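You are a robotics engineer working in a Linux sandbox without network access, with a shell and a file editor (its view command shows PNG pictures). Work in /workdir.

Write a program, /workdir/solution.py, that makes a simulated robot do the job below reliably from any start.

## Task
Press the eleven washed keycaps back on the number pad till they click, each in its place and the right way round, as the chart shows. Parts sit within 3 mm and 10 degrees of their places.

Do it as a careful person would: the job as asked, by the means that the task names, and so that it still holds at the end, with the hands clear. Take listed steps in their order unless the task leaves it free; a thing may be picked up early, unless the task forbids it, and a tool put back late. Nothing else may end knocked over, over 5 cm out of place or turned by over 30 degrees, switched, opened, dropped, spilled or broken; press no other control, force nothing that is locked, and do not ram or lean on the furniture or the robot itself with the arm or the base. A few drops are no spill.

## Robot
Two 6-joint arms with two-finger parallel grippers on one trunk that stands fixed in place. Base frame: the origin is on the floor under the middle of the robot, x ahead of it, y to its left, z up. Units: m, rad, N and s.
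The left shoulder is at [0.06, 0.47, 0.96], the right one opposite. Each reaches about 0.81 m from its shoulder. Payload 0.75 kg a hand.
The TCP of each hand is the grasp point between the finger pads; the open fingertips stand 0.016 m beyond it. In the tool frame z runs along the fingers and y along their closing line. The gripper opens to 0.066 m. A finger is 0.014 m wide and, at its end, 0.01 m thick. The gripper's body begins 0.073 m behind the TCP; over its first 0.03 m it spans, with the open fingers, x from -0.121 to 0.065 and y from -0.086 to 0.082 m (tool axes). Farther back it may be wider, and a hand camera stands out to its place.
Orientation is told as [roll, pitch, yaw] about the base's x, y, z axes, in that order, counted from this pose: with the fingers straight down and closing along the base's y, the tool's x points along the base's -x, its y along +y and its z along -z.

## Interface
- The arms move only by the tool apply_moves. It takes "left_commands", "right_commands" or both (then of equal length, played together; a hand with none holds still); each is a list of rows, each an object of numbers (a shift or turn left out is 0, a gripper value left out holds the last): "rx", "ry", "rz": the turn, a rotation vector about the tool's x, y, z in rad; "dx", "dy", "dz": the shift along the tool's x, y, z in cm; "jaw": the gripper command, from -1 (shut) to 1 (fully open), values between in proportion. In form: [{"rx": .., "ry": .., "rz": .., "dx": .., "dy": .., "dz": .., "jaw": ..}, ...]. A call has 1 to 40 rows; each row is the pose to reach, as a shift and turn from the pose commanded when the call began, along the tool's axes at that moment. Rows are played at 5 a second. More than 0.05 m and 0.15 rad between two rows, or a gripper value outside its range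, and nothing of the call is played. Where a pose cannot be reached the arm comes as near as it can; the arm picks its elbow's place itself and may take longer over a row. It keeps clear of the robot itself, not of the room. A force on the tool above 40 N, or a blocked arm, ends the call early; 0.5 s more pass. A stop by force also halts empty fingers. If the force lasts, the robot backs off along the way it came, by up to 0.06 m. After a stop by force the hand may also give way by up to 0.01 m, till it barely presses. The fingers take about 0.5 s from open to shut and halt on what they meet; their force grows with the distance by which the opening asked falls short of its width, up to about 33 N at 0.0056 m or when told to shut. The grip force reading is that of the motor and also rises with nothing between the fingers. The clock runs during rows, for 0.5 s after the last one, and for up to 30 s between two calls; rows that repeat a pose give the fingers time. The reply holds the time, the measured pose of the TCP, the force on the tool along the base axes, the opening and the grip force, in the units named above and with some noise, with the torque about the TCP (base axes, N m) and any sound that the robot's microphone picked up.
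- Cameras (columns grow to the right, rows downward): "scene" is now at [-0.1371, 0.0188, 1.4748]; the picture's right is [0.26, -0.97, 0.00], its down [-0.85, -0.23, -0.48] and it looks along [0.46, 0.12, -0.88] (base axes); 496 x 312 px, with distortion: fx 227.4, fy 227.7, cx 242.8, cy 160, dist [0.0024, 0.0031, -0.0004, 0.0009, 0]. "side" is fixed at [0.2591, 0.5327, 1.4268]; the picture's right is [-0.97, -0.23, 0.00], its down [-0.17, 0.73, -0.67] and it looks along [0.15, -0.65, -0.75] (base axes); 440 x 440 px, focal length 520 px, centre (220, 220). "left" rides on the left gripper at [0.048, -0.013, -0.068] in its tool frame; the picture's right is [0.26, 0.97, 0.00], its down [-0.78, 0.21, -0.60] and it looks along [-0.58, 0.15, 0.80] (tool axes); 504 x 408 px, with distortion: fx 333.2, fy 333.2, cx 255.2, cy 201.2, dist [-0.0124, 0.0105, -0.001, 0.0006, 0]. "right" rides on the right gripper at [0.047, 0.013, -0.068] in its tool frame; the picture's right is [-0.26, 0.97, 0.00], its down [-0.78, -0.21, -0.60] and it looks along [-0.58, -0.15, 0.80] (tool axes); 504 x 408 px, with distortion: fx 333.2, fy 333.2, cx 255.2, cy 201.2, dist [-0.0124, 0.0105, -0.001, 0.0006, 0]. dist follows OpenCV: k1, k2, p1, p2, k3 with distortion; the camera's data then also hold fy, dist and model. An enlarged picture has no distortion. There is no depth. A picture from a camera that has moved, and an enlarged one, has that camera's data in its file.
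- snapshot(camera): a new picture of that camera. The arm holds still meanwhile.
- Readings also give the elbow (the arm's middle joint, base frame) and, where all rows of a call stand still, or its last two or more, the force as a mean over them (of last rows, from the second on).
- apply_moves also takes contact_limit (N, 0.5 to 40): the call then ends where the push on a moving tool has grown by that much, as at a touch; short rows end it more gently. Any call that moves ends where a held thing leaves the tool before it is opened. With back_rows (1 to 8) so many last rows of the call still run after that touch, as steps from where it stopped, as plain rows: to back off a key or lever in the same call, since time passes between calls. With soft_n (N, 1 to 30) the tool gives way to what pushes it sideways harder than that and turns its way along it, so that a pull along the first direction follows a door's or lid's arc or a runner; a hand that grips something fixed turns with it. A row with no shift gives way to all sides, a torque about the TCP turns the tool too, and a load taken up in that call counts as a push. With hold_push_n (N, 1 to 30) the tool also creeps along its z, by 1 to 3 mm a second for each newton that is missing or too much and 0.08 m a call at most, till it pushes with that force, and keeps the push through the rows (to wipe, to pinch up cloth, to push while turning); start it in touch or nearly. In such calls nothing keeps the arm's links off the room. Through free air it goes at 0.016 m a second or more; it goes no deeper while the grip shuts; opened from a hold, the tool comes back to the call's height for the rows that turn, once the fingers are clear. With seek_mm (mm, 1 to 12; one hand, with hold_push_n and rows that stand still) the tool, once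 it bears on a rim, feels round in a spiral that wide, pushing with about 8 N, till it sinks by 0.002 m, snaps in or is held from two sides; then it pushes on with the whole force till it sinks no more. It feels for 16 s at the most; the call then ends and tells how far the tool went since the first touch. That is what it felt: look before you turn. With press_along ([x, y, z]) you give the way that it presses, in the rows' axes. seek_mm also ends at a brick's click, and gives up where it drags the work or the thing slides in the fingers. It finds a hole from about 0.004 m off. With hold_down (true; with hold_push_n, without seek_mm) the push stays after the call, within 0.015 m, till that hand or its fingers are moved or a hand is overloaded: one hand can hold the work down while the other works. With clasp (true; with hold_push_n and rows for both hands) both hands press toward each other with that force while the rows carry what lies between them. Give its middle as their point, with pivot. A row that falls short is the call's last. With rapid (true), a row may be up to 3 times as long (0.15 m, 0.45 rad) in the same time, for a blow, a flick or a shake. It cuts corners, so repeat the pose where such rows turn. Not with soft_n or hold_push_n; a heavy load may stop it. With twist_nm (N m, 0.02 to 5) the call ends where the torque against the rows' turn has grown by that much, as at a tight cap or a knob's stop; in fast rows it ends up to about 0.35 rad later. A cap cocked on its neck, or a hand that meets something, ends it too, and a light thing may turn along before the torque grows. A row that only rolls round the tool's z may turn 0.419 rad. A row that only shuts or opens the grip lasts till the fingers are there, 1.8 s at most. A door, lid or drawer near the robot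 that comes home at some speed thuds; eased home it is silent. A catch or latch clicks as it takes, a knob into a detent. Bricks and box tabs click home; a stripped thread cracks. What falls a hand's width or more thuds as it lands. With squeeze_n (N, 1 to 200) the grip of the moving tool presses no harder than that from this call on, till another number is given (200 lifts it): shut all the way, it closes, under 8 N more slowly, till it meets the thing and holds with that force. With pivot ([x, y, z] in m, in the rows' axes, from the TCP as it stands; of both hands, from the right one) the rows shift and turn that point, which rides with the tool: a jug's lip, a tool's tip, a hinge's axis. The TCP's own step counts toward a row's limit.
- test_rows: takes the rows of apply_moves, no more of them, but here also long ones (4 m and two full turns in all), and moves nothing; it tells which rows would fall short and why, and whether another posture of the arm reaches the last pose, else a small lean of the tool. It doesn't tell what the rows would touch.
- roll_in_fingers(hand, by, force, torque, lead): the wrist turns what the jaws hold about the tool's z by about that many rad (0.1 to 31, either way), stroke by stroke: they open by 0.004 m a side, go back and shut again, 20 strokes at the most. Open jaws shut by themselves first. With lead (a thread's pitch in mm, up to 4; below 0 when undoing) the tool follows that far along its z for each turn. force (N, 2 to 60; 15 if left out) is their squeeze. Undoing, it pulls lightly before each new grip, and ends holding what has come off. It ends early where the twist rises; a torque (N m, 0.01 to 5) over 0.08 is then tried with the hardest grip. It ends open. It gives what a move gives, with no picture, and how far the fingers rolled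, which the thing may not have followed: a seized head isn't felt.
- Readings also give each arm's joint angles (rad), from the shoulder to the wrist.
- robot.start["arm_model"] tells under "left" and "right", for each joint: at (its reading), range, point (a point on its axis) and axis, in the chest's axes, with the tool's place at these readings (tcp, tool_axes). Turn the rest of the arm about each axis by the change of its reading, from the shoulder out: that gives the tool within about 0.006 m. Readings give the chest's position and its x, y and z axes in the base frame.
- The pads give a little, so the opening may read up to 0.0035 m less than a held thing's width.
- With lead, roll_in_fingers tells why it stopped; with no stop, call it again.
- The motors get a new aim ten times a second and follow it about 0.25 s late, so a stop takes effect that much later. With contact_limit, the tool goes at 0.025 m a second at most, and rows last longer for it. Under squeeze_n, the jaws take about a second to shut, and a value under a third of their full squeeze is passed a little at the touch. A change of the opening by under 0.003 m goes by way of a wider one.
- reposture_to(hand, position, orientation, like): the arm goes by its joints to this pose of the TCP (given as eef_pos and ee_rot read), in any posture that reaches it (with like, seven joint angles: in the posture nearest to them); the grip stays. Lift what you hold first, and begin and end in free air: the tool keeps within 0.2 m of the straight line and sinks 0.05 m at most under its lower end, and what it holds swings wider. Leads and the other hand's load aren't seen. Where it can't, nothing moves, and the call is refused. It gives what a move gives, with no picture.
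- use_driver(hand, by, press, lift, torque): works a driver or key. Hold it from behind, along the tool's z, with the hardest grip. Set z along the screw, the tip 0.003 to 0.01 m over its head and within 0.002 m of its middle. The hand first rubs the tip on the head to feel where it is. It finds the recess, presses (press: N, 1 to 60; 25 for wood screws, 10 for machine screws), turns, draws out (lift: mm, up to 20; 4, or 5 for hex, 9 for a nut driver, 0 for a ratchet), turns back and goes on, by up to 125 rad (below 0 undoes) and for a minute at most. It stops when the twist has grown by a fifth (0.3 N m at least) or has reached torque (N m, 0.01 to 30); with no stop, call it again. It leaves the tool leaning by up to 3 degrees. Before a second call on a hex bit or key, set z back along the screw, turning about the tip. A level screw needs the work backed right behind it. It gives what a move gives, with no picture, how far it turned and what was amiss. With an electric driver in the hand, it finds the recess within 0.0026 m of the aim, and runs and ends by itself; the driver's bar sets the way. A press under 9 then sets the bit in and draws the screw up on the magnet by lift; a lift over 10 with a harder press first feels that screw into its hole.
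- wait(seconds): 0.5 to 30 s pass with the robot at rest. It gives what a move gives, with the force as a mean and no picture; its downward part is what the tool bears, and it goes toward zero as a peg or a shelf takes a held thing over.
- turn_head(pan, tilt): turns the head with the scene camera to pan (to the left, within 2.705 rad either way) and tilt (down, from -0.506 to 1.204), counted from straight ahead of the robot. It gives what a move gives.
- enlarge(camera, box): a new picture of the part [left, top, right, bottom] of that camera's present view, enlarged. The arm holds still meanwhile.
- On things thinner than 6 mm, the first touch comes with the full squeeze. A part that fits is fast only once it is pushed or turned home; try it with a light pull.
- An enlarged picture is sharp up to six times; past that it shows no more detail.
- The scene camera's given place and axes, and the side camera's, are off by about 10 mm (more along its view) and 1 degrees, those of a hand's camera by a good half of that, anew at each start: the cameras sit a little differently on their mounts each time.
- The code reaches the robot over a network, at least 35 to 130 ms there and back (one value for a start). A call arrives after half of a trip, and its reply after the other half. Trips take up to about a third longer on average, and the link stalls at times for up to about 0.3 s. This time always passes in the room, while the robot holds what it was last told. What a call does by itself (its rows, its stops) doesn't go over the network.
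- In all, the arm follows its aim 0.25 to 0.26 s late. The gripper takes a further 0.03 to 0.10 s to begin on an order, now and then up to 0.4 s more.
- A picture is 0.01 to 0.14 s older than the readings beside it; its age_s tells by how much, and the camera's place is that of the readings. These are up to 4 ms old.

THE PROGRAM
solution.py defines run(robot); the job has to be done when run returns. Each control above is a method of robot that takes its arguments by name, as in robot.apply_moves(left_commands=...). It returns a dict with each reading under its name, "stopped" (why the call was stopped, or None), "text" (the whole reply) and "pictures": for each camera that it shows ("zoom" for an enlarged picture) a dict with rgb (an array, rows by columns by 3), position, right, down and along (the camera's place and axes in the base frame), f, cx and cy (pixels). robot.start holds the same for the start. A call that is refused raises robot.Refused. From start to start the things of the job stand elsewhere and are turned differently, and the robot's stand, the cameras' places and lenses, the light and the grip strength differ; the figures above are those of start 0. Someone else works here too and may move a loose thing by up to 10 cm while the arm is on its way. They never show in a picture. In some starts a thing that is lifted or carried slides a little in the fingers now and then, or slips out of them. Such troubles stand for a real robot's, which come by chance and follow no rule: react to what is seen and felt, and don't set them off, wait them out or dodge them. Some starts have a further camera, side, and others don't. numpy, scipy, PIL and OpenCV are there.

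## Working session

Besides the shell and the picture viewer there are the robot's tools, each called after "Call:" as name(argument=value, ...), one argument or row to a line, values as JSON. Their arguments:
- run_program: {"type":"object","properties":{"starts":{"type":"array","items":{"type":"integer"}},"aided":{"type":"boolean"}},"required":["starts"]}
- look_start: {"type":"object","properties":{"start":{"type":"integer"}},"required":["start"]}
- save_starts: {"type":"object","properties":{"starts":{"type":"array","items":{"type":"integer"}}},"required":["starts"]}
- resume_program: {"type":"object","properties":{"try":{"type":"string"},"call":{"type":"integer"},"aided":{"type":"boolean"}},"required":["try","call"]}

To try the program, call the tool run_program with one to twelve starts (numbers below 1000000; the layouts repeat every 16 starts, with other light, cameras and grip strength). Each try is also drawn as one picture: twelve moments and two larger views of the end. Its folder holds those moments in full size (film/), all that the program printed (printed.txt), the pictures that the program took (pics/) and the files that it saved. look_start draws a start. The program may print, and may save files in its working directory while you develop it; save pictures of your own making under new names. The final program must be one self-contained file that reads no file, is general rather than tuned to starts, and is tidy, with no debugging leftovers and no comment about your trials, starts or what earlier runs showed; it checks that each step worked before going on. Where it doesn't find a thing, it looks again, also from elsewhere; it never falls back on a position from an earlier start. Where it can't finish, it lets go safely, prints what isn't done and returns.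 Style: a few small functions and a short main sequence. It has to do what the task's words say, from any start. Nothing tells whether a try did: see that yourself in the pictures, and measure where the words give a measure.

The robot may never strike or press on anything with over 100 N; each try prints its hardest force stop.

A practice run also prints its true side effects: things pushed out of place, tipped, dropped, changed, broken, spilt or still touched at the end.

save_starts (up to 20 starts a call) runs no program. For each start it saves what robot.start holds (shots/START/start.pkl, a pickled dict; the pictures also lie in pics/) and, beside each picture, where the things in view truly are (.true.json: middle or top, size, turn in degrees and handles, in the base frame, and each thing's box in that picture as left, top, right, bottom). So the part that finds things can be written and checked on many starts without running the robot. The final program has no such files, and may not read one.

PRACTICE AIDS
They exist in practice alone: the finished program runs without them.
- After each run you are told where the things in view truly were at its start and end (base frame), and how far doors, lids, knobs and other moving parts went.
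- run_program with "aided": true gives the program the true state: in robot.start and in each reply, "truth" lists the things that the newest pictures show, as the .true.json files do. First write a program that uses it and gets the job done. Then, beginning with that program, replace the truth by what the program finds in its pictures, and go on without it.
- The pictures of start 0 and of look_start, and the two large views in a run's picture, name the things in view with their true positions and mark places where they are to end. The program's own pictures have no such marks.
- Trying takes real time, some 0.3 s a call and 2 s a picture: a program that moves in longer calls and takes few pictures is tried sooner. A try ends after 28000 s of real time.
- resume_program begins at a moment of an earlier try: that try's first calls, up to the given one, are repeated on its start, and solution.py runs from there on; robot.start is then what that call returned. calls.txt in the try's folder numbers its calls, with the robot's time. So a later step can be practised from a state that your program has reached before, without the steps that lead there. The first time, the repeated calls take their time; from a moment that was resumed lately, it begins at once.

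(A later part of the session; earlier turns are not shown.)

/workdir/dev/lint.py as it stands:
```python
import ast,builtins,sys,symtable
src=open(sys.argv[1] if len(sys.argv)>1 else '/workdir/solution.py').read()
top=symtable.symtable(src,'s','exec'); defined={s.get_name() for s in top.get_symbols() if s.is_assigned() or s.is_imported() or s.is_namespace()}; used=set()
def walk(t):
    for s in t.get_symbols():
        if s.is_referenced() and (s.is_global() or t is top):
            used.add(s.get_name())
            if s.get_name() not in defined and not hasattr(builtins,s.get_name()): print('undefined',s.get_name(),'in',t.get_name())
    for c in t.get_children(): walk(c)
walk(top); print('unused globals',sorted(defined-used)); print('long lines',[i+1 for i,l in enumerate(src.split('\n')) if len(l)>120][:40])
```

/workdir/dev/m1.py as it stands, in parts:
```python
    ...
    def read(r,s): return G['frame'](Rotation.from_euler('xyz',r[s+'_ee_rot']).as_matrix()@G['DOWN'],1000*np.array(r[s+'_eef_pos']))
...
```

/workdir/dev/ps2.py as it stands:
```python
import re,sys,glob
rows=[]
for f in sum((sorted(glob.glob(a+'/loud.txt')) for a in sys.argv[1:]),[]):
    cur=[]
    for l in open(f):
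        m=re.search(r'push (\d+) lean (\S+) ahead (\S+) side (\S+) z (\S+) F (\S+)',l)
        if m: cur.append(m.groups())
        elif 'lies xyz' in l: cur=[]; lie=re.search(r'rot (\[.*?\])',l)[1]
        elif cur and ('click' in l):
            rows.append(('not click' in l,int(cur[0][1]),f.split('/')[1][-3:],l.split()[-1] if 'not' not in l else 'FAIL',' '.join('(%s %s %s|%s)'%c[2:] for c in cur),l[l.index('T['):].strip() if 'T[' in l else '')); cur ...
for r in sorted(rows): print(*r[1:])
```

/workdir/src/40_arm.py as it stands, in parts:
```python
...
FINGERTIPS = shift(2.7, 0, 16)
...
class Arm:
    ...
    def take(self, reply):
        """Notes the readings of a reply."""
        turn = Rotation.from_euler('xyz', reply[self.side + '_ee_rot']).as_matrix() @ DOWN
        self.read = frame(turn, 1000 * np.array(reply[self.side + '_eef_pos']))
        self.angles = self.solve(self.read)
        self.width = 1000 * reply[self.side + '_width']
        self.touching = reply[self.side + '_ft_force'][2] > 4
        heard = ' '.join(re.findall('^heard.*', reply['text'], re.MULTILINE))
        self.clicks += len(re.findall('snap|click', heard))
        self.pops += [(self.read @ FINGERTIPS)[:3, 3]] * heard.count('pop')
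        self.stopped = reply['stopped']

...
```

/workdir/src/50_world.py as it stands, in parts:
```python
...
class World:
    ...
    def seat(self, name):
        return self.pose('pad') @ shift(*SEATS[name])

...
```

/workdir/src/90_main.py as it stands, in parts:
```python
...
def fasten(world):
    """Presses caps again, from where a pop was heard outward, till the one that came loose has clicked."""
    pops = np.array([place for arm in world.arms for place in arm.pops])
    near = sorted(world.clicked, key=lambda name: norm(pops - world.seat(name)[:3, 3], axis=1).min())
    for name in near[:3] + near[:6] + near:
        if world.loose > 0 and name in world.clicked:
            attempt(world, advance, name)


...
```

Call:
run_program(
  starts=[138,129],
  aided=true,
)

```text
start 138: the program ran to its end; ended at 1049 s after 660 calls; force stops 0; side effects: none; picture: runs/031_start138/film.png
truly, at the start (base frame, m): number pad middle [0.537, -0.025, 0.754], turned -74.0 degrees; nine keycap middle [0.644, 0.074, 0.746], turned 94.0 degrees; eight keycap middle [0.421, 0.043, 0.746], turned -79.0 degrees; seven keycap middle [0.51, -0.15, 0.746], turned 153.0 degrees; six keycap middle [0.5, -0.197, 0.746], turned -57.0 degrees; five keycap middle [0.441, -0.045, 0.746], turned -177.0 degrees; four keycap middle [0.427, -0.096, 0.746], turned 17.0 degrees; three keycap middle [0.534, 0.174, 0.746], turned -80.0 degrees; two keycap middle [0.422, -0.163, 0.746], turned -44.0 degrees; one keycap middle [0.518, 0.101, 0.746], turned -132.0 degrees; point keycap middle [0.486, 0.162, 0.746], turned 138.0 degrees; zero keycap middle [0.622, -0.135, 0.746], turned 150.0 degrees; new memory stick middle [0.43, 0.33, 0.763], turned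 -90.0 degrees; new memory stick middle [0.47, 0.33, 0.763], turned -90.0 degrees
truly, at the end (base frame, m): number pad middle [0.533, -0.028, 0.754], turned -73.0 degrees; nine keycap middle [0.55, -0.033, 0.763], turned -73.0 degrees; eight keycap middle [0.545, -0.015, 0.763], turned -73.0 degrees; seven keycap middle [0.539, 0.004, 0.763], turned -73.0 degrees; six keycap middle [0.532, -0.038, 0.763], turned -74.0 degrees; five keycap middle [0.526, -0.02, 0.763], turned -72.0 degrees; four keycap middle [0.521, -0.002, 0.763], turned -74.0 degrees; three keycap middle [0.513, -0.044, 0.763], turned -74.0 degrees; two keycap middle [0.508, -0.025, 0.763], turned -74.0 degrees; one keycap middle [0.503, -0.007, 0.763], turned -74.0 degrees; point keycap middle [0.495, -0.049, 0.763], turned -74.0 degrees; zero keycap middle [0.487, -0.022, 0.763], turned -73.0 degrees; new memory stick middle [0.43, 0.33, 0.763], turned -90.0 degrees; new memory stick middle [0.47, 0.33, 0.763], turned -90.0 degrees; new clock cell middle [0.533, 0.314, 0.758], turned -90.0 degrees; red graphics card middle [0.59, 0.373, 0.786], turned -90.0 degrees
advance('6',): the cap does not click
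advance('3',): the cap does not click
advance('6',): the cap does not click
advance('5',): the cap does not click
advance('3',): the cap does not click
advance('6',): the cap does not click
advance('5',): the cap does not click
Not pressed on: none
calls 660 pictures 194 cpu 46

start 129: the program ran to its end; ended at 953 s after 614 calls; force stops 0; side effects: none; picture: runs/031_start129/film.png
truly, at the start (base frame, m): number pad middle [0.511, -0.091, 0.754], turned -100.0 degrees; nine keycap middle [0.474, -0.008, 0.746], turned -157.0 degrees; eight keycap middle [0.597, 0.037, 0.746], turned -78.0 degrees; seven keycap middle [0.522, -0.19, 0.746], turned -113.0 degrees; six keycap middle [0.562, -0.315, 0.746], turned 10.0 degrees; five keycap middle [0.458, -0.188, 0.746], turned 43.0 degrees; four keycap middle [0.425, -0.254, 0.746], turned -57.0 degrees; three keycap middle [0.504, 0.087, 0.746], turned -74.0 degrees; two keycap middle [0.476, -0.314, 0.746], turned -10.0 degrees; one keycap middle [0.486, 0.042, 0.746], turned 147.0 degrees; point keycap middle [0.543, 0.021, 0.746], turned -146.0 degrees; zero keycap middle [0.579, -0.199, 0.746], turned -123.0 degrees; new memory stick middle [0.43, 0.23, 0.763], turned -90.0 degrees; new memory stick middle [0.47, 0.23, 0.763], turned -90.0 degrees; new clock cell middle [0.533, 0.214, 0.758], turned -90.0 degrees; small gold heatsink middle [0.568, 0.14, 0.747], turned -82.0 degrees
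truly, at the end (base frame, m): number pad middle [0.509, -0.093, 0.754], turned -99.0 degrees; nine keycap middle [0.522, -0.104, 0.763], turned -98.0 degrees; eight keycap middle [0.525, -0.086, 0.763], turned -100.0 degrees; seven keycap middle [0.528, -0.067, 0.763], turned -99.0 degrees; six keycap middle [0.503, -0.101, 0.763], turned -100.0 degrees; five keycap middle [0.506, -0.083, 0.763], turned -102.0 degrees; four keycap middle [0.51, -0.064, 0.763], turned -99.0 degrees; three keycap middle [0.485, -0.098, 0.763], turned -100.0 degrees; two keycap middle [0.488, -0.079, 0.763], turned -100.0 degrees; one keycap middle [0.491, -0.061, 0.763], turned -94.0 degrees; point keycap middle [0.466, -0.095, 0.763], turned -100.0 degrees; zero keycap middle [0.47, -0.067, 0.763], turned -100.0 degrees; new memory stick middle [0.43, 0.23, 0.763], turned -90.0 degrees; new memory stick middle [0.47, 0.23, 0.763], turned -90.0 degrees; red graphics card middle [0.59, 0.273, 0.786], turned -90.0 degrees; new clock cell middle [0.533, 0.214, 0.758], turned -90.0 degrees
advance('6',): the cap does not click
advance('3',): the cap does not click
advance('6',): the cap does not click
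advance('5',): the cap does not click
advance('3',): the cap does not click
advance('6',): the cap does not click
advance('5',): the cap does not click
Not pressed on: none
calls 614 pictures 176 cpu 44
```

```bash
cd /workdir && python3 - <<'EOF'
def sub(p,a,b):
    s=open(p).read(); assert s.count(a)==1,(p,a); open(p,'w').write(s.replace(a,b))
sub('src/40_arm.py',"self.pops += [(self.read @ FINGERTIPS)[:3, 3]] * heard.count('pop')","self.pops += [(reply['t'], *(self.read @ FINGERTIPS)[:3, 3])] * heard.count('pop')")
sub('src/90_main.py',"""    pops = np.array([place for arm in world.arms for place in arm.pops])
    near = sorted(world.clicked, key=lambda name: norm(pops - world.seat(name)[:3, 3], axis=1).min())
""","""    _, *place = max(pop for arm in world.arms for pop in arm.pops)
    near = sorted(world.clicked, key=lambda name: norm(world.seat(name)[:3, 3] - place))
""")
sub('src/90_main.py',"from where a pop was heard","from where the last pop was heard")
EOF
grep -v push runs/030_start122/loud.txt | grep -n "== 7" -A22 | head -30 | cut -c1-170; python3 dev/ps2.py 'runs/031*' | cut -c1-120
```

```text
59: 639 #412 == 7 right cost 0.0 yaw 0 lean 0 roll  at [ 506. -147.] RELAY
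60- 659 #425   held yaw 1 lean 0 roll -1 xy [0.8 0. ] low -7.5 w 15.6 n12
61- 672 #429   let go yaw 1 lean 0 roll -1 xy [0.8 0. ] low -7.5 from xyz [140.1 -60.  -15.5] rot [ 0.  0. 68.] elbow 0.99 n2
62: 674 #431 == 7 right cost 2.5 yaw 90 lean -23 ro at [ 519. -156.] 
63- 693 #443   held yaw 90 lean -23 roll -0 xy [0.3 5.9] low -8.7 w 15.2 n5
64- 710 #452   ^ it is not where it was T[ 2 -4 15] t6
65- 714 #455 pad [514.24 -28.03 772.06]
66- 723 #458   let go yaw 90 lean -24 roll 1 xy [0.3 6. ] low -7.4 from xyz [  49.5 -122.2  -15.1] rot [ -1.   0. -22.] elbow 1.54 n4
67: 726 #460 == 7 right cost 2.3 yaw 90 lean -30 ro at [431. -96.] 
68- 736 #468   held yaw 89 lean -30 roll 1 xy [0.3 5.9] low -8.0 w 15.2 n2
69- 752 #481   let go yaw 89 lean -29 roll 1 xy [0.3 5.9] low -7.8 from xyz [-0.1 -0.1  8.2] rot [ 0. -0.  0.] elbow 0.92 n6
70- 757 #486   lies False T[ 0 -2 -5] t0
71- 757 #486   ^ the cap does not lie on its stem T[ 0 -2 -5] t0
72- 760 #489   lies xyz [-0.1 -0.4  1.4] rot [ 0.  0. -1.] T[ 0 -2 -5] t0
73- 760 #489   found 7 seated T[ 0 -2 -5] t0
74- 764 #492   lies xyz [-0.1 -0.6  1.4] rot [ 0. -0. -1.] T[ 0 -2 -5] t0
75- 773 #498   ^ the cap does not click T[ 0 -2 -5] t0
76- 777 #501   lies xyz [-0.1 -0.8  1.3] rot [ 0.  0. -3.] T[ 0 -2 -5] t0
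77- 788 #508 click 7
78- 788 #508 == 9 left cost 7.9 yaw -108 lean -40  at [639.  76.] RELAY
79- 820 #525   held yaw -99 lean -40 roll -0 xy [-0.5 -4.2] low -9.2 w 16.3 n13
80- 830 #528   let go yaw -99 lean -40 roll -0 xy [-0.5 -4.2] low -9.2 from xyz [-114.5  -36.6  -15.4] rot [11.  2. 48.] elbow 0.97 n1
81- 833 #530 == 9 right cost 2.2 yaw 90 lean -30 ro at [459.  53.] 
82- 856 #543   held yaw 90 lean -30 roll -0 xy [0.1 5. ] low -7.9 w 15.3 n4
83- 870 #554   let go yaw 90 lean -33 roll 0 xy [0.1 5. ] low -6.8 from xyz [0.8 0.3 9. ] rot [ 0. -0. -0.] elbow 1.15 n4
84- 875 #559   lies xyz [ 0.5 -0.2  2.7] rot [ 0. -0.  1.] T[ 0 -2 -5] t0
85- 890 #568   ^ the cap does not click T[ 1 -1 -6] t0
86- 893 #571   lies xyz [ 0.1 -0.4  0. ] rot [-0. -0. -1.] T[ 1 -1 -6] t0
87- 904 #578 click 9
88- 904 #578 == 1 left cost 0.8 yaw -180 lean 0 ro at [513. 103.] RELAY
0 129 0 (0.9 0.9 2.6|5) (1.2 -0.2 -0.5|5) (1.4 0.4 -1.6|13) 
0 129 2 (-0.3 -1.1 2.3|5) (-1.0 -0.7 -0.7|6) (-1.0 0.0 -1.8|10) 
1 129 . (2.4 -0.0 2.6|5) (2.1 -0.2 -0.6|7) (1.9 -0.4 -1.5|12) 
16 129 3 (0.5 1.0 1.9|4) (0.2 0.8 -1.5|6) (-0.6 0.4 -2.4|9) 
16 129 4 (0.9 -1.5 1.6|4) (0.4 -1.7 -1.8|7) (-0.5 -1.8 -2.5|10) 
16 129 5 (-0.4 -0.5 2.1|3) (-0.8 -0.0 -1.1|6) (-1.3 0.5 -2.1|11) 
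16 129 6 (0.2 -0.3 4.2|2) (-0.7 0.3 -0.2|6) (-2.0 0.9 -1.2|10) 
16 138 . (-0.4 0.4 1.8|5) (-0.7 0.1 -1.4|7) (-2.2 0.2 -2.6|9) 
23 129 1 (-0.1 -0.2 1.7|4) (-0.9 -0.6 -1.3|6) (-2.3 -0.9 -2.6|10) 
23 129 7 (0.5 -1.0 1.5|2) (-0.5 -1.5 -1.7|6) (-0.9 -1.9 -3.0|11) 
23 129 8 (0.5 0.9 1.8|3) (0.1 1.2 -1.5|7) (-0.3 2.2 -2.8|11) 
23 129 9 (0.3 0.9 1.9|3) (0.5 0.3 -2.0|7) (-0.5 0.3 -2.7|12) 
23 138 0 (0.7 1.6 1.7|2) (0.3 1.1 -1.8|6) (-0.4 0.4 -2.9|11) 
23 138 1 (1.4 -0.9 1.7|4) (0.1 -0.3 -2.4|6) 
23 138 2 (0.5 0.3 1.3|4) (-0.6 0.4 -1.9|6) (-2.2 0.8 -3.0|10) 
23 138 3 (1.5 0.2 1.0|3) (0.7 0.4 -2.7|7) (-0.0 0.7 -3.6|9) 
23 138 5 (0.8 -0.5 1.6|3) (-0.1 -0.5 -1.7|5) (-0.8 -0.4 -2.9|10) 
23 138 6 (0.3 -0.1 1.1|3) (0.6 -0.9 -2.4|6) (-0.9 -0.5 -3.2|9) 
30 138 4 (0.6 -0.6 1.3|4) (0.5 -1.0 -2.2|6) (-0.9 -0.0 -3.6|9) 
30 138 7 (-0.5 -2.0 1.0|3) (-1.9 -2.4 -2.5|6) (-3.5 -2.5 -3.5|10) 
30 138 8 (0.8 -1.5 1.4|3) (1.1 -1.9 -2.8|6) (-1.1 -1.1 -3.4|10) 
30 138 9 (2.2 -1.2 0.7|3) (1.4 -1.5 -2.8|5) (-0.0 -1.3 -3.7|8) 
0 129 FAIL (0.6 0.0 2.0|3) (0.5 0.6 -1.0|3) (0.9 0.1 -1.0|10) (1.0 1.1 -0.7|16) (1.5 0.3 -0.6|21) T[-1 -1 -6] t0
0 129 FAIL (1.3 -1.7 1.8|5) (1.3 -1.6 -1.2|5) (1.3 -1.2 -1.1|13) (1.2 -1.2 -1.0|15) (1.2 -1.1 -0.9|21) T[-1 -1 -6] t0
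16 129 FAIL (-0.7 -0.2 2.5|5) (-0.9 -0.2 -0.6|8) (-1.1 -0.2 -0.6|12) (-1.5 -0.3 -0.9|15) (-1.7 -0.3 -0.8|20) T[ 0  0 -6]
16 129 FAIL (0.4 0.1 2.0|2) (-0.5 -0.3 -1.4|5) (-0.7 -0.3 -1.6|12) (-0.6 0.0 -1.6|18) (-0.8 0.0 -1.5|24) T[-1 -1 -6] t0
16 129 FAIL (0.6 0.3 2.9|2) (-0.7 0.8 -1.5|6) (-0.7 1.2 -1.6|11) (-0.8 1.6 -1.7|17) (-0.8 2.1 -1.4|21) T[ 0  0 -6] t0
16 129 FAIL (1.0 1.5 2.2|2) (0.2 1.2 -1.4|5) (-0.0 1.0 -1.3|10) (-0.4 1.0 -1.2|14) (-0.4 0.9 -1.2|19) T[ 1 -2 -6] t0
16 129 FAIL (1.8 -1.8 3.5|3) (1.8 -1.3 0.3|8) (1.8 -0.8 0.4|12) (1.7 -0.3 0.4|16) (1.5 0.1 0.3|21) T[ 0 -2 -6] t0
23 138 FAIL (0.5 -2.3 3.1|2) (-0.2 -1.9 -1.9|5) (-1.6 -2.1 -2.0|10) (-1.8 -2.1 -2.1|13) T[ 0 -1 -6] t0
23 138 FAIL (0.7 0.1 1.1|4) (0.6 -0.1 -2.1|5) (0.3 -0.1 -2.3|10) (-0.0 0.3 -2.5|14) (-0.0 0.3 -2.7|21) T[ 0  0 -6] t0
23 138 FAIL (1.1 -1.6 2.7|2) (0.3 -1.2 -1.9|4) (-0.1 -1.1 -2.0|9) (-0.4 -1.1 -2.4|14) (-0.7 -1.0 -2.5|18) T[ 0 -1 -6] t0
24 138 FAIL (1.3 -0.5 1.6|5) (0.9 -0.6 -1.4|6) (0.5 -0.5 -1.9|11) (0.1 -0.4 -2.0|15) (-0.3 -0.3 -2.0|18) T[ 0 -1 -6] t0
30 138 FAIL (-0.2 1.2 0.9|1) (-0.4 1.1 -2.7|6) (-2.2 0.5 -2.6|10) (-3.0 0.2 -2.7|14) T[ 0 -1 -6] t0
30 138 FAIL (-0.4 1.0 1.1|3) (-0.4 1.0 -2.1|4) (-0.8 0.5 -2.4|10) (-2.3 0.3 -2.2|14) (-4.7 -0.3 -2.5|17) T[ 0 -1 -6] t0
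30 138 FAIL (0.1 1.6 2.1|2) (-0.4 0.8 -2.1|6) (-0.5 0.6 -2.6|13) (-1.0 -0.1 -2.5|18) (-1.2 -0.2 -2.9|24) T[-1 -1 -6] t0
```

```bash
cd /workdir; ls; ls src dev out; cat src/[1-9]*.py > solution.py; python3 dev/lint.py; wc solution.py; awk 'length>120' solution.py | wc -l
```

```text
dev
out
pics
runs
shots
solution.py
src
start0
dev:
a3.py
a4.py
a4b.py
a4c.py
a5.py
a6.py
build.sh
capcal.py
d1.py
d2.py
d3.py
e1.py
e2.py
e3.py
e4.py
e5.py
e6.py
e7.py
e8.py
f1.py
fingcal.py
h1.py
h2.py
h3.py
h4.py
h5.py
h6.py
hecal.py
hooks.py
kin.py
lg.py
lib0.py
lint.py
m1.py
mkleg.py
mont.py
ov.py
padcal.py
plot.py
pr.py
ps.py
ps2.py
q1.py
q10.py
q11.py
q12.py
q2.py
q3.py
q4.py
q5.py
q6.py
q7.py
q8.py
q9.py
r1.py
r2.py
r3.py
replay.py
rp.py
rq.py
stat.py
t_ik.py
t_ik2.py
t_vis.py
tw.py
watch.py
x1.py
x10.py
x11.py
x12.py
x13.py
x14.py
x2.py
x3.py
x4.py
x5.py
x5lib.py
x6.py
x7.py
x8.py
x9.py
xlib.py

out:
a.txt
a1.png
a2.png
askew_new.pkl
b.txt
c.txt
cache_019_start4.pkl
cache_020_start12.pkl
cache_020_start4.pkl
final_v1.py
final_v2.py
h.png
h3.txt
h6_12.txt
h6_4.txt
held_016_start7.png
held_016_start8.png
ink.pkl
leg.pkl
m.png
m2.png
m3.png
s.png
scenes.png
src_v1
src_v2
src_v3
src_v4
src_v5
src_v6
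survey.pkl

src:
10_head.py
15_legends.py
20_geometry.py
30_vision.py
35_shapes.py
40_arm.py
50_world.py
55_moving.py
60_looking.py
70_planning.py
80_skills.py
90_main.py
unused globals ['run']
long lines []
 1826 10574 87005 solution.py
0
```

Call:
run_program(
  starts=[208,209,210,211,212,213],
  aided=false,
)

```text
start 208: the program ran to its end; ended at 804 s after 511 calls; force stops 0; side effects: none; picture: runs/032_start208/film.png
truly, at the start (base frame, m): number pad middle [0.416, -0.018, 0.754], turned -87.0 degrees; nine keycap middle [0.398, 0.062, 0.746], turned -115.0 degrees; eight keycap middle [0.35, 0.112, 0.746], turned 113.0 degrees; seven keycap middle [0.414, -0.121, 0.746], turned -104.0 degrees; six keycap middle [0.415, -0.185, 0.746], turned 147.0 degrees; five keycap middle [0.307, -0.015, 0.746], turned -46.0 degrees; four keycap middle [0.343, -0.127, 0.746], turned -34.0 degrees; three keycap middle [0.301, 0.198, 0.746], turned 132.0 degrees; two keycap middle [0.487, -0.145, 0.746], turned -79.0 degrees; one keycap middle [0.435, 0.106, 0.746], turned -97.0 degrees; point keycap middle [0.483, 0.122, 0.746], turned 156.0 degrees; zero keycap middle [0.521, -0.032, 0.746], turned -176.0 degrees; small gold heatsink middle [0.468, 0.24, 0.747], turned -82.0 degrees; new memory stick middle [0.33, 0.33, 0.763], turned -90.0 degrees; new memory stick middle [0.37, 0.33, 0.763], turned -90.0 degrees; new clock cell middle [0.433, 0.314, 0.758], turned -90.0 degrees
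truly, at the end (base frame, m): number pad middle [0.414, -0.018, 0.754], turned -87.0 degrees; nine keycap middle [0.43, -0.027, 0.763], turned -87.0 degrees; eight keycap middle [0.429, -0.008, 0.763], turned -80.0 degrees; seven keycap middle [0.428, 0.011, 0.763], turned -85.0 degrees; six keycap middle [0.411, -0.028, 0.763], turned -85.0 degrees; five keycap middle [0.41, -0.009, 0.763], turned -87.0 degrees; four keycap middle [0.409, 0.01, 0.763], turned -86.0 degrees; three keycap middle [0.392, -0.029, 0.763], turned -85.0 degrees; two keycap middle [0.391, -0.01, 0.763], turned -87.0 degrees; one keycap middle [0.389, 0.009, 0.763], turned -84.0 degrees; point keycap middle [0.373, -0.03, 0.763], turned -86.0 degrees; zero keycap middle [0.371, -0.002, 0.763], turned -86.0 degrees; new memory stick middle [0.33, 0.33, 0.763], turned -90.0 degrees; new memory stick middle [0.37, 0.33, 0.763], turned -90.0 degrees; red graphics card middle [0.49, 0.373, 0.786], turned -90.0 degrees; new clock cell middle [0.433, 0.314, 0.758], turned -90.0 degrees
advance('.',): the cap is not seen to sit between the fingers
advance('1',): stopped in row 4 (left hand): the held thing left the tool; the commanded pose is now the measured one
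advance('3',): the cap does not click
Not pressed on: none

start 209: the program ran to its end; ended at 823 s after 521 calls; force stops 0; side effects: none; picture: runs/032_start209/film.png
truly, at the start (base frame, m): number pad middle [0.511, -0.091, 0.754], turned -100.0 degrees; nine keycap middle [0.474, -0.008, 0.746], turned -157.0 degrees; eight keycap middle [0.597, 0.037, 0.746], turned -78.0 degrees; seven keycap middle [0.522, -0.19, 0.746], turned -113.0 degrees; six keycap middle [0.562, -0.315, 0.746], turned 10.0 degrees; five keycap middle [0.458, -0.188, 0.746], turned 43.0 degrees; four keycap middle [0.425, -0.254, 0.746], turned -57.0 degrees; three keycap middle [0.504, 0.087, 0.746], turned -74.0 degrees; two keycap middle [0.476, -0.314, 0.746], turned -10.0 degrees; one keycap middle [0.486, 0.042, 0.746], turned 147.0 degrees; point keycap middle [0.543, 0.021, 0.746], turned -146.0 degrees; zero keycap middle [0.579, -0.199, 0.746], turned -123.0 degrees; new memory stick middle [0.43, 0.23, 0.763], turned -90.0 degrees; new memory stick middle [0.47, 0.23, 0.763], turned -90.0 degrees; small gold heatsink middle [0.568, 0.14, 0.747], turned -82.0 degrees; blue network card middle [0.622, 0.206, 0.786], turned -90.0 degrees
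truly, at the end (base frame, m): number pad middle [0.51, -0.092, 0.754], turned -99.0 degrees; nine keycap middle [0.523, -0.104, 0.763], turned -98.0 degrees; eight keycap middle [0.526, -0.085, 0.763], turned -100.0 degrees; seven keycap middle [0.529, -0.067, 0.763], turned -98.0 degrees; six keycap middle [0.504, -0.101, 0.763], turned -100.0 degrees; five keycap middle [0.507, -0.082, 0.763], turned -100.0 degrees; four keycap middle [0.51, -0.064, 0.763], turned -99.0 degrees; three keycap middle [0.485, -0.098, 0.763], turned -93.0 degrees; two keycap middle [0.488, -0.079, 0.763], turned -99.0 degrees; one keycap middle [0.491, -0.061, 0.763], turned -99.0 degrees; point keycap middle [0.466, -0.095, 0.763], turned -99.0 degrees; zero keycap middle [0.471, -0.067, 0.763], turned -98.0 degrees; new memory stick middle [0.43, 0.23, 0.763], turned -90.0 degrees; new memory stick middle [0.47, 0.23, 0.763], turned -90.0 degrees; red graphics card middle [0.59, 0.273, 0.786], turned -90.0 degrees
advance('0',): it is not where it was
advance('5',): the cap does not click
Not pressed on: none

start 210: the program ran to its end; ended at 701 s after 445 calls; force stops 0; side effects: none; picture: runs/032_start210/film.png
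truly, at the start (base frame, m): number pad middle [0.381, -0.097, 0.754], turned -81.0 degrees; nine keycap middle [0.428, 0.03, 0.746], turned 64.0 degrees; eight keycap middle [0.306, 0.074, 0.746], turned -175.0 degrees; seven keycap middle [0.372, -0.202, 0.746], turned 171.0 degrees; six keycap middle [0.512, -0.286, 0.746], turned -160.0 degrees; five keycap middle [0.262, -0.054, 0.746], turned 64.0 degrees; four keycap middle [0.311, -0.249, 0.746], turned -166.0 degrees; three keycap middle [0.261, 0.059, 0.746], turned -129.0 degrees; two keycap middle [0.401, -0.284, 0.746], turned -83.0 degrees; one keycap middle [0.322, 0.013, 0.746], turned -134.0 degrees; point keycap middle [0.425, 0.088, 0.746], turned -27.0 degrees; zero keycap middle [0.464, -0.269, 0.746], turned -51.0 degrees; small gold heatsink middle [0.418, 0.14, 0.747], turned -82.0 degrees; new memory stick middle [0.28, 0.23, 0.763], turned -90.0 degrees; new memory stick middle [0.32, 0.23, 0.763], turned -90.0 degrees; new clock cell middle [0.383, 0.214, 0.758], turned -90.0 degrees
truly, at the end (base frame, m): number pad middle [0.381, -0.097, 0.754], turned -81.0 degrees; nine keycap middle [0.397, -0.104, 0.763], turned -82.0 degrees; eight keycap middle [0.394, -0.085, 0.763], turned -81.0 degrees; seven keycap middle [0.391, -0.067, 0.763], turned -81.0 degrees; six keycap middle [0.378, -0.107, 0.763], turned -81.0 degrees; five keycap middle [0.375, -0.088, 0.763], turned -82.0 degrees; four keycap middle [0.372, -0.07, 0.763], turned -81.0 degrees; three keycap middle [0.359, -0.11, 0.763], turned -81.0 degrees; two keycap middle [0.356, -0.091, 0.763], turned -81.0 degrees; one keycap middle [0.354, -0.072, 0.763], turned -81.0 degrees; point keycap middle [0.341, -0.113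, 0.763], turned -81.0 degrees; zero keycap middle [0.336, -0.085, 0.763], turned -81.0 degrees; new memory stick middle [0.28, 0.23, 0.763], turned -90.0 degrees; red graphics card middle [0.44, 0.273, 0.786], turned -90.0 degrees; new memory stick middle [0.32, 0.23, 0.763], turned -90.0 degrees; new clock cell middle [0.383, 0.214, 0.758], turned -90.0 degrees
advance('9',): it is not where it was
Not pressed on: none

start 211: the program ran to its end; ended at 760 s after 473 calls; force stops 0; side effects: none; picture: runs/032_start211/film.png
truly, at the start (base frame, m): number pad middle [0.349, 0.018, 0.754], turned -100.0 degrees; nine keycap middle [0.465, 0.041, 0.746], turned -143.0 degrees; eight keycap middle [0.274, 0.189, 0.746], turned -155.0 degrees; seven keycap middle [0.352, -0.067, 0.746], turned -92.0 degrees; six keycap middle [0.445, -0.011, 0.746], turned 88.0 degrees; five keycap middle [0.293, 0.145, 0.746], turned 90.0 degrees; four keycap middle [0.281, -0.143, 0.746], turned 53.0 degrees; three keycap middle [0.364, 0.183, 0.746], turned 105.0 degrees; two keycap middle [0.246, -0.019, 0.746], turned 6.0 degrees; one keycap middle [0.351, 0.132, 0.746], turned 83.0 degrees; point keycap middle [0.441, 0.123, 0.746], turned -76.0 degrees; zero keycap middle [0.453, -0.118, 0.746], turned 175.0 degrees; small gold heatsink middle [0.418, 0.29, 0.747], turned -82.0 degrees; new memory stick middle [0.28, 0.38, 0.763], turned -90.0 degrees; new memory stick middle [0.32, 0.38, 0.763], turned -90.0 degrees; key layout chart middle [0.619, 0.119, 0.873], turned -98.0 degrees
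truly, at the end (base frame, m): number pad middle [0.348, 0.018, 0.754], turned -100.0 degrees; nine keycap middle [0.362, 0.006, 0.763], turned -99.0 degrees; eight keycap middle [0.365, 0.024, 0.763], turned -106.0 degrees; seven keycap middle [0.368, 0.043, 0.763], turned -101.0 degrees; six keycap middle [0.343, 0.009, 0.763], turned -100.0 degrees; five keycap middle [0.346, 0.028, 0.763], turned -99.0 degrees; four keycap middle [0.349, 0.046, 0.763], turned -100.0 degrees; three keycap middle [0.324, 0.012, 0.763], turned -100.0 degrees; two keycap middle [0.327, 0.031, 0.763], turned -100.0 degrees; one keycap middle [0.33, 0.05, 0.763], turned -98.0 degrees; point keycap middle [0.305, 0.015, 0.763], turned -98.0 degrees; zero keycap middle [0.31, 0.043, 0.763], turned -101.0 degrees; new memory stick middle [0.28, 0.38, 0.763], turned -90.0 degrees; new memory stick middle [0.32, 0.38, 0.763], turned -90.0 degrees; red graphics card middle [0.44, 0.423, 0.786], turned -90.0 degrees; new clock cell middle [0.383, 0.364, 0.758], turned -90.0 degrees
advance('.',): stopped in row 4 (left hand): the held thing left the tool; the commanded pose is now the measured one
advance('4',): the cap does not click
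advance('5',): stopped in row 8 (left hand): the held thing left the tool; the commanded pose is now the measured one
Not pressed on: none

start 212: the program ran to its end; ended at 887 s after 557 calls; force stops 0; side effects: none; picture: runs/032_start212/film.png
truly, at the start (base frame, m): number pad middle [0.383, 0.025, 0.754], turned -91.0 degrees; nine keycap middle [0.472, 0.089, 0.746], turned -156.0 degrees; eight keycap middle [0.432, 0.148, 0.746], turned -102.0 degrees; seven keycap middle [0.271, 0.031, 0.746], turned 143.0 degrees; six keycap middle [0.324, -0.097, 0.746], turned -176.0 degrees; five keycap middle [0.272, 0.137, 0.746], turned 142.0 degrees; four keycap middle [0.28, -0.011, 0.746], turned 94.0 degrees; three keycap middle [0.259, 0.227, 0.746], turned -116.0 degrees; two keycap middle [0.402, -0.101, 0.746], turned 146.0 degrees; one keycap middle [0.315, 0.133, 0.746], turned -77.0 degrees; point keycap middle [0.389, 0.201, 0.746], turned -137.0 degrees; zero keycap middle [0.451, -0.092, 0.746], turned 109.0 degrees; small gold heatsink middle [0.418, 0.29, 0.747], turned -82.0 degrees; key layout chart middle [0.614, 0.133, 0.873], turned -95.0 degrees; blue network card middle [0.472, 0.356, 0.786], turned -90.0 degrees; new clock cell middle [0.383, 0.364, 0.758], turned -90.0 degrees
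truly, at the end (base frame, m): number pad middle [0.379, 0.024, 0.754], turned -90.0 degrees; nine keycap middle [0.395, 0.015, 0.763], turned -90.0 degrees; eight keycap middle [0.394, 0.034, 0.763], turned -90.0 degrees; seven keycap middle [0.394, 0.053, 0.763], turned -90.0 degrees; six keycap middle [0.375, 0.015, 0.763], turned -90.0 degrees; five keycap middle [0.375, 0.034, 0.763], turned -90.0 degrees; four keycap middle [0.375, 0.053, 0.763], turned -90.0 degrees; three keycap middle [0.356, 0.015, 0.763], turned -90.0 degrees; two keycap middle [0.356, 0.034, 0.763], turned -90.0 degrees; one keycap middle [0.356, 0.053, 0.763], turned -90.0 degrees; point keycap middle [0.337, 0.014, 0.763], turned -90.0 degrees; zero keycap middle [0.337, 0.043, 0.763], turned -91.0 degrees; new memory stick middle [0.28, 0.38, 0.763], turned -90.0 degrees; new memory stick middle [0.32, 0.38, 0.763], turned -90.0 degrees; red graphics card middle [0.44, 0.423, 0.786], turned -90.0 degrees; new clock cell middle [0.383, 0.364, 0.758], turned -90.0 degrees
advance('0',): stopped in row 9 (right hand): the held thing left the tool; the commanded pose is now the measured one
advance('6',): stopped in row 4 (right hand): the held thing left the tool; the commanded pose is now the measured one
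advance('1',): stopped in row 8 (left hand): the held thing left the tool; the commanded pose is now the measured one
Not pressed on: none

start 213: the program ran to its end; ended at 1272 s after 782 calls; force stops 0; side effects: none; picture: runs/032_start213/film.png
truly, at the start (base frame, m): number pad middle [0.446, -0.036, 0.754], turned -66.0 degrees; nine keycap middle [0.473, 0.076, 0.746], turned 170.0 degrees; eight keycap middle [0.467, 0.195, 0.746], turned -163.0 degrees; seven keycap middle [0.502, -0.179, 0.746], turned 74.0 degrees; six keycap middle [0.399, -0.129, 0.746], turned 4.0 degrees; five keycap middle [0.365, 0.092, 0.746], turned -168.0 degrees; four keycap middle [0.412, -0.19, 0.746], turned -174.0 degrees; three keycap middle [0.357, 0.174, 0.746], turned 22.0 degrees; two keycap middle [0.368, -0.196, 0.746], turned 118.0 degrees; one keycap middle [0.489, 0.134, 0.746], turned 51.0 degrees; point keycap middle [0.531, 0.167, 0.746], turned 128.0 degrees; zero keycap middle [0.545, -0.15, 0.746], turned 91.0 degrees; small gold heatsink middle [0.518, 0.24, 0.747], turned -82.0 degrees; new memory stick middle [0.38, 0.33, 0.763], turned -90.0 degrees; new memory stick middle [0.42, 0.33, 0.763], turned -90.0 degrees; key layout chart middle [0.679, 0.074, 0.873], turned -92.0 degrees
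truly, at the end (base frame, m): number pad middle [0.445, -0.037, 0.754], turned -66.0 degrees; nine keycap middle [0.463, -0.039, 0.763], turned -66.0 degrees; eight keycap middle [0.455, -0.022, 0.763], turned -67.0 degrees; seven keycap middle [0.448, -0.004, 0.763], turned -66.0 degrees; six keycap middle [0.445, -0.047, 0.763], turned -66.0 degrees; five keycap middle [0.438, -0.029, 0.763], turned -67.0 degrees; four keycap middle [0.43, -0.012, 0.763], turned -66.0 degrees; three keycap middle [0.428, -0.055, 0.763], turned -67.0 degrees; two keycap middle [0.42, -0.037, 0.763], turned -66.0 degrees; one keycap middle [0.413, -0.02, 0.763], turned -67.0 degrees; point keycap middle [0.411, -0.062, 0.763], turned -67.0 degrees; zero keycap middle [0.399, -0.036, 0.763], turned -66.0 degrees; new memory stick middle [0.38, 0.33, 0.763], turned -90.0 degrees; new memory stick middle [0.42, 0.33, 0.763], turned -90.0 degrees; red graphics card middle [0.54, 0.373, 0.786], turned -90.0 degrees; blue network card middle [0.572, 0.306, 0.786], turned -90.0 degrees
advance('0',): the cap does not lie on its stem
advance('0',): it is not where it was
advance('0',): the cap does not lie on its stem
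advance('4',): the cap does not lie on its stem
advance('4',): the cap does not lie on its stem
advance('5',): it is not where it was
advance('9',): stopped in row 4 (left hand): the held thing left the tool; the commanded pose is now the measured one
advance('3',): it is not where it was
Not pressed on: none
```

```bash
cd /workdir; ls runs/032_start213 | head -20; cat dev/tw.py | head -40; cat dev/stat.py | head -40
```

```text
calls.txt
film
film.png
pics
printed.txt
solution.py
import pickle,sys,re,glob,numpy as np
N=dict(zip('0123456789.','zero one two three four five six seven eight nine point'.split()),pad='number')
for run in sum((sorted(glob.glob(a)) for a in sys.argv[1:]),[]):
    start,log=pickle.load(open(run+'/log.pkl','rb')); T={}; H=[]
    for n,k,r in log:
        for t in r.get('truth') or []: T[t['name'].split()[0]]=t
        H.append(dict(T))
    def tw(i,name):
        h=H[min(i,len(H)-1)]; return (h[N[name]]['yaw']-h['number']['yaw']+180)%360-180
    L=open(run+'/loud.txt').read().split('\n'); out=[]
    for i,l in enumerate(L):
        m=re.search(r'#(\d+) click (\S)',l)
        if m:
            c=int(m[1]); j=max(j for j in range(i) if 'lies xyz' in L[j]); a=int(re.search(r'#(\d+)',L[j])[1])
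            out.append('%s: %.0f>%.0f>%.0f (%d)'%(m[2],tw(a-1,m[2]),tw(c+12,m[2]),tw(10**6,m[2]),c-a))
    print(run,' | '.join(out))
print(T['five'])
import re,sys,glob
rows=[]
for f in sum((glob.glob(a) for a in sys.argv[1:]),[]):
    L=open(f).read().split('\n')
    for i,l in enumerate(L[:-1]):
        m=re.search(r'let go yaw (\S+) lean (\S+) roll (\S+) .*low (\S+) from xyz \[(.*?)\] rot \[(.*?)\]',l)
        if m and 'lies' in L[i+1]:
            p=[float(v) for v in m[5].split()]
            if abs(p[0])>3 or abs(p[1])>3: continue
            k=re.search(r'lies xyz \[(.*?)\] rot \[(.*?)\]',L[i+1])
            rows.append((p[2],m[2],m[3],p[:2],k and k[1],k and k[2],f.split('/')[1]))
for r in sorted(rows,key=lambda r:r[0]):
    if r[0]>9.3 or r[5] is None or abs(float(r[5].split()[2]))>2.5 or abs(float(r[2]))>3: print(*r)
print(len(rows))
```

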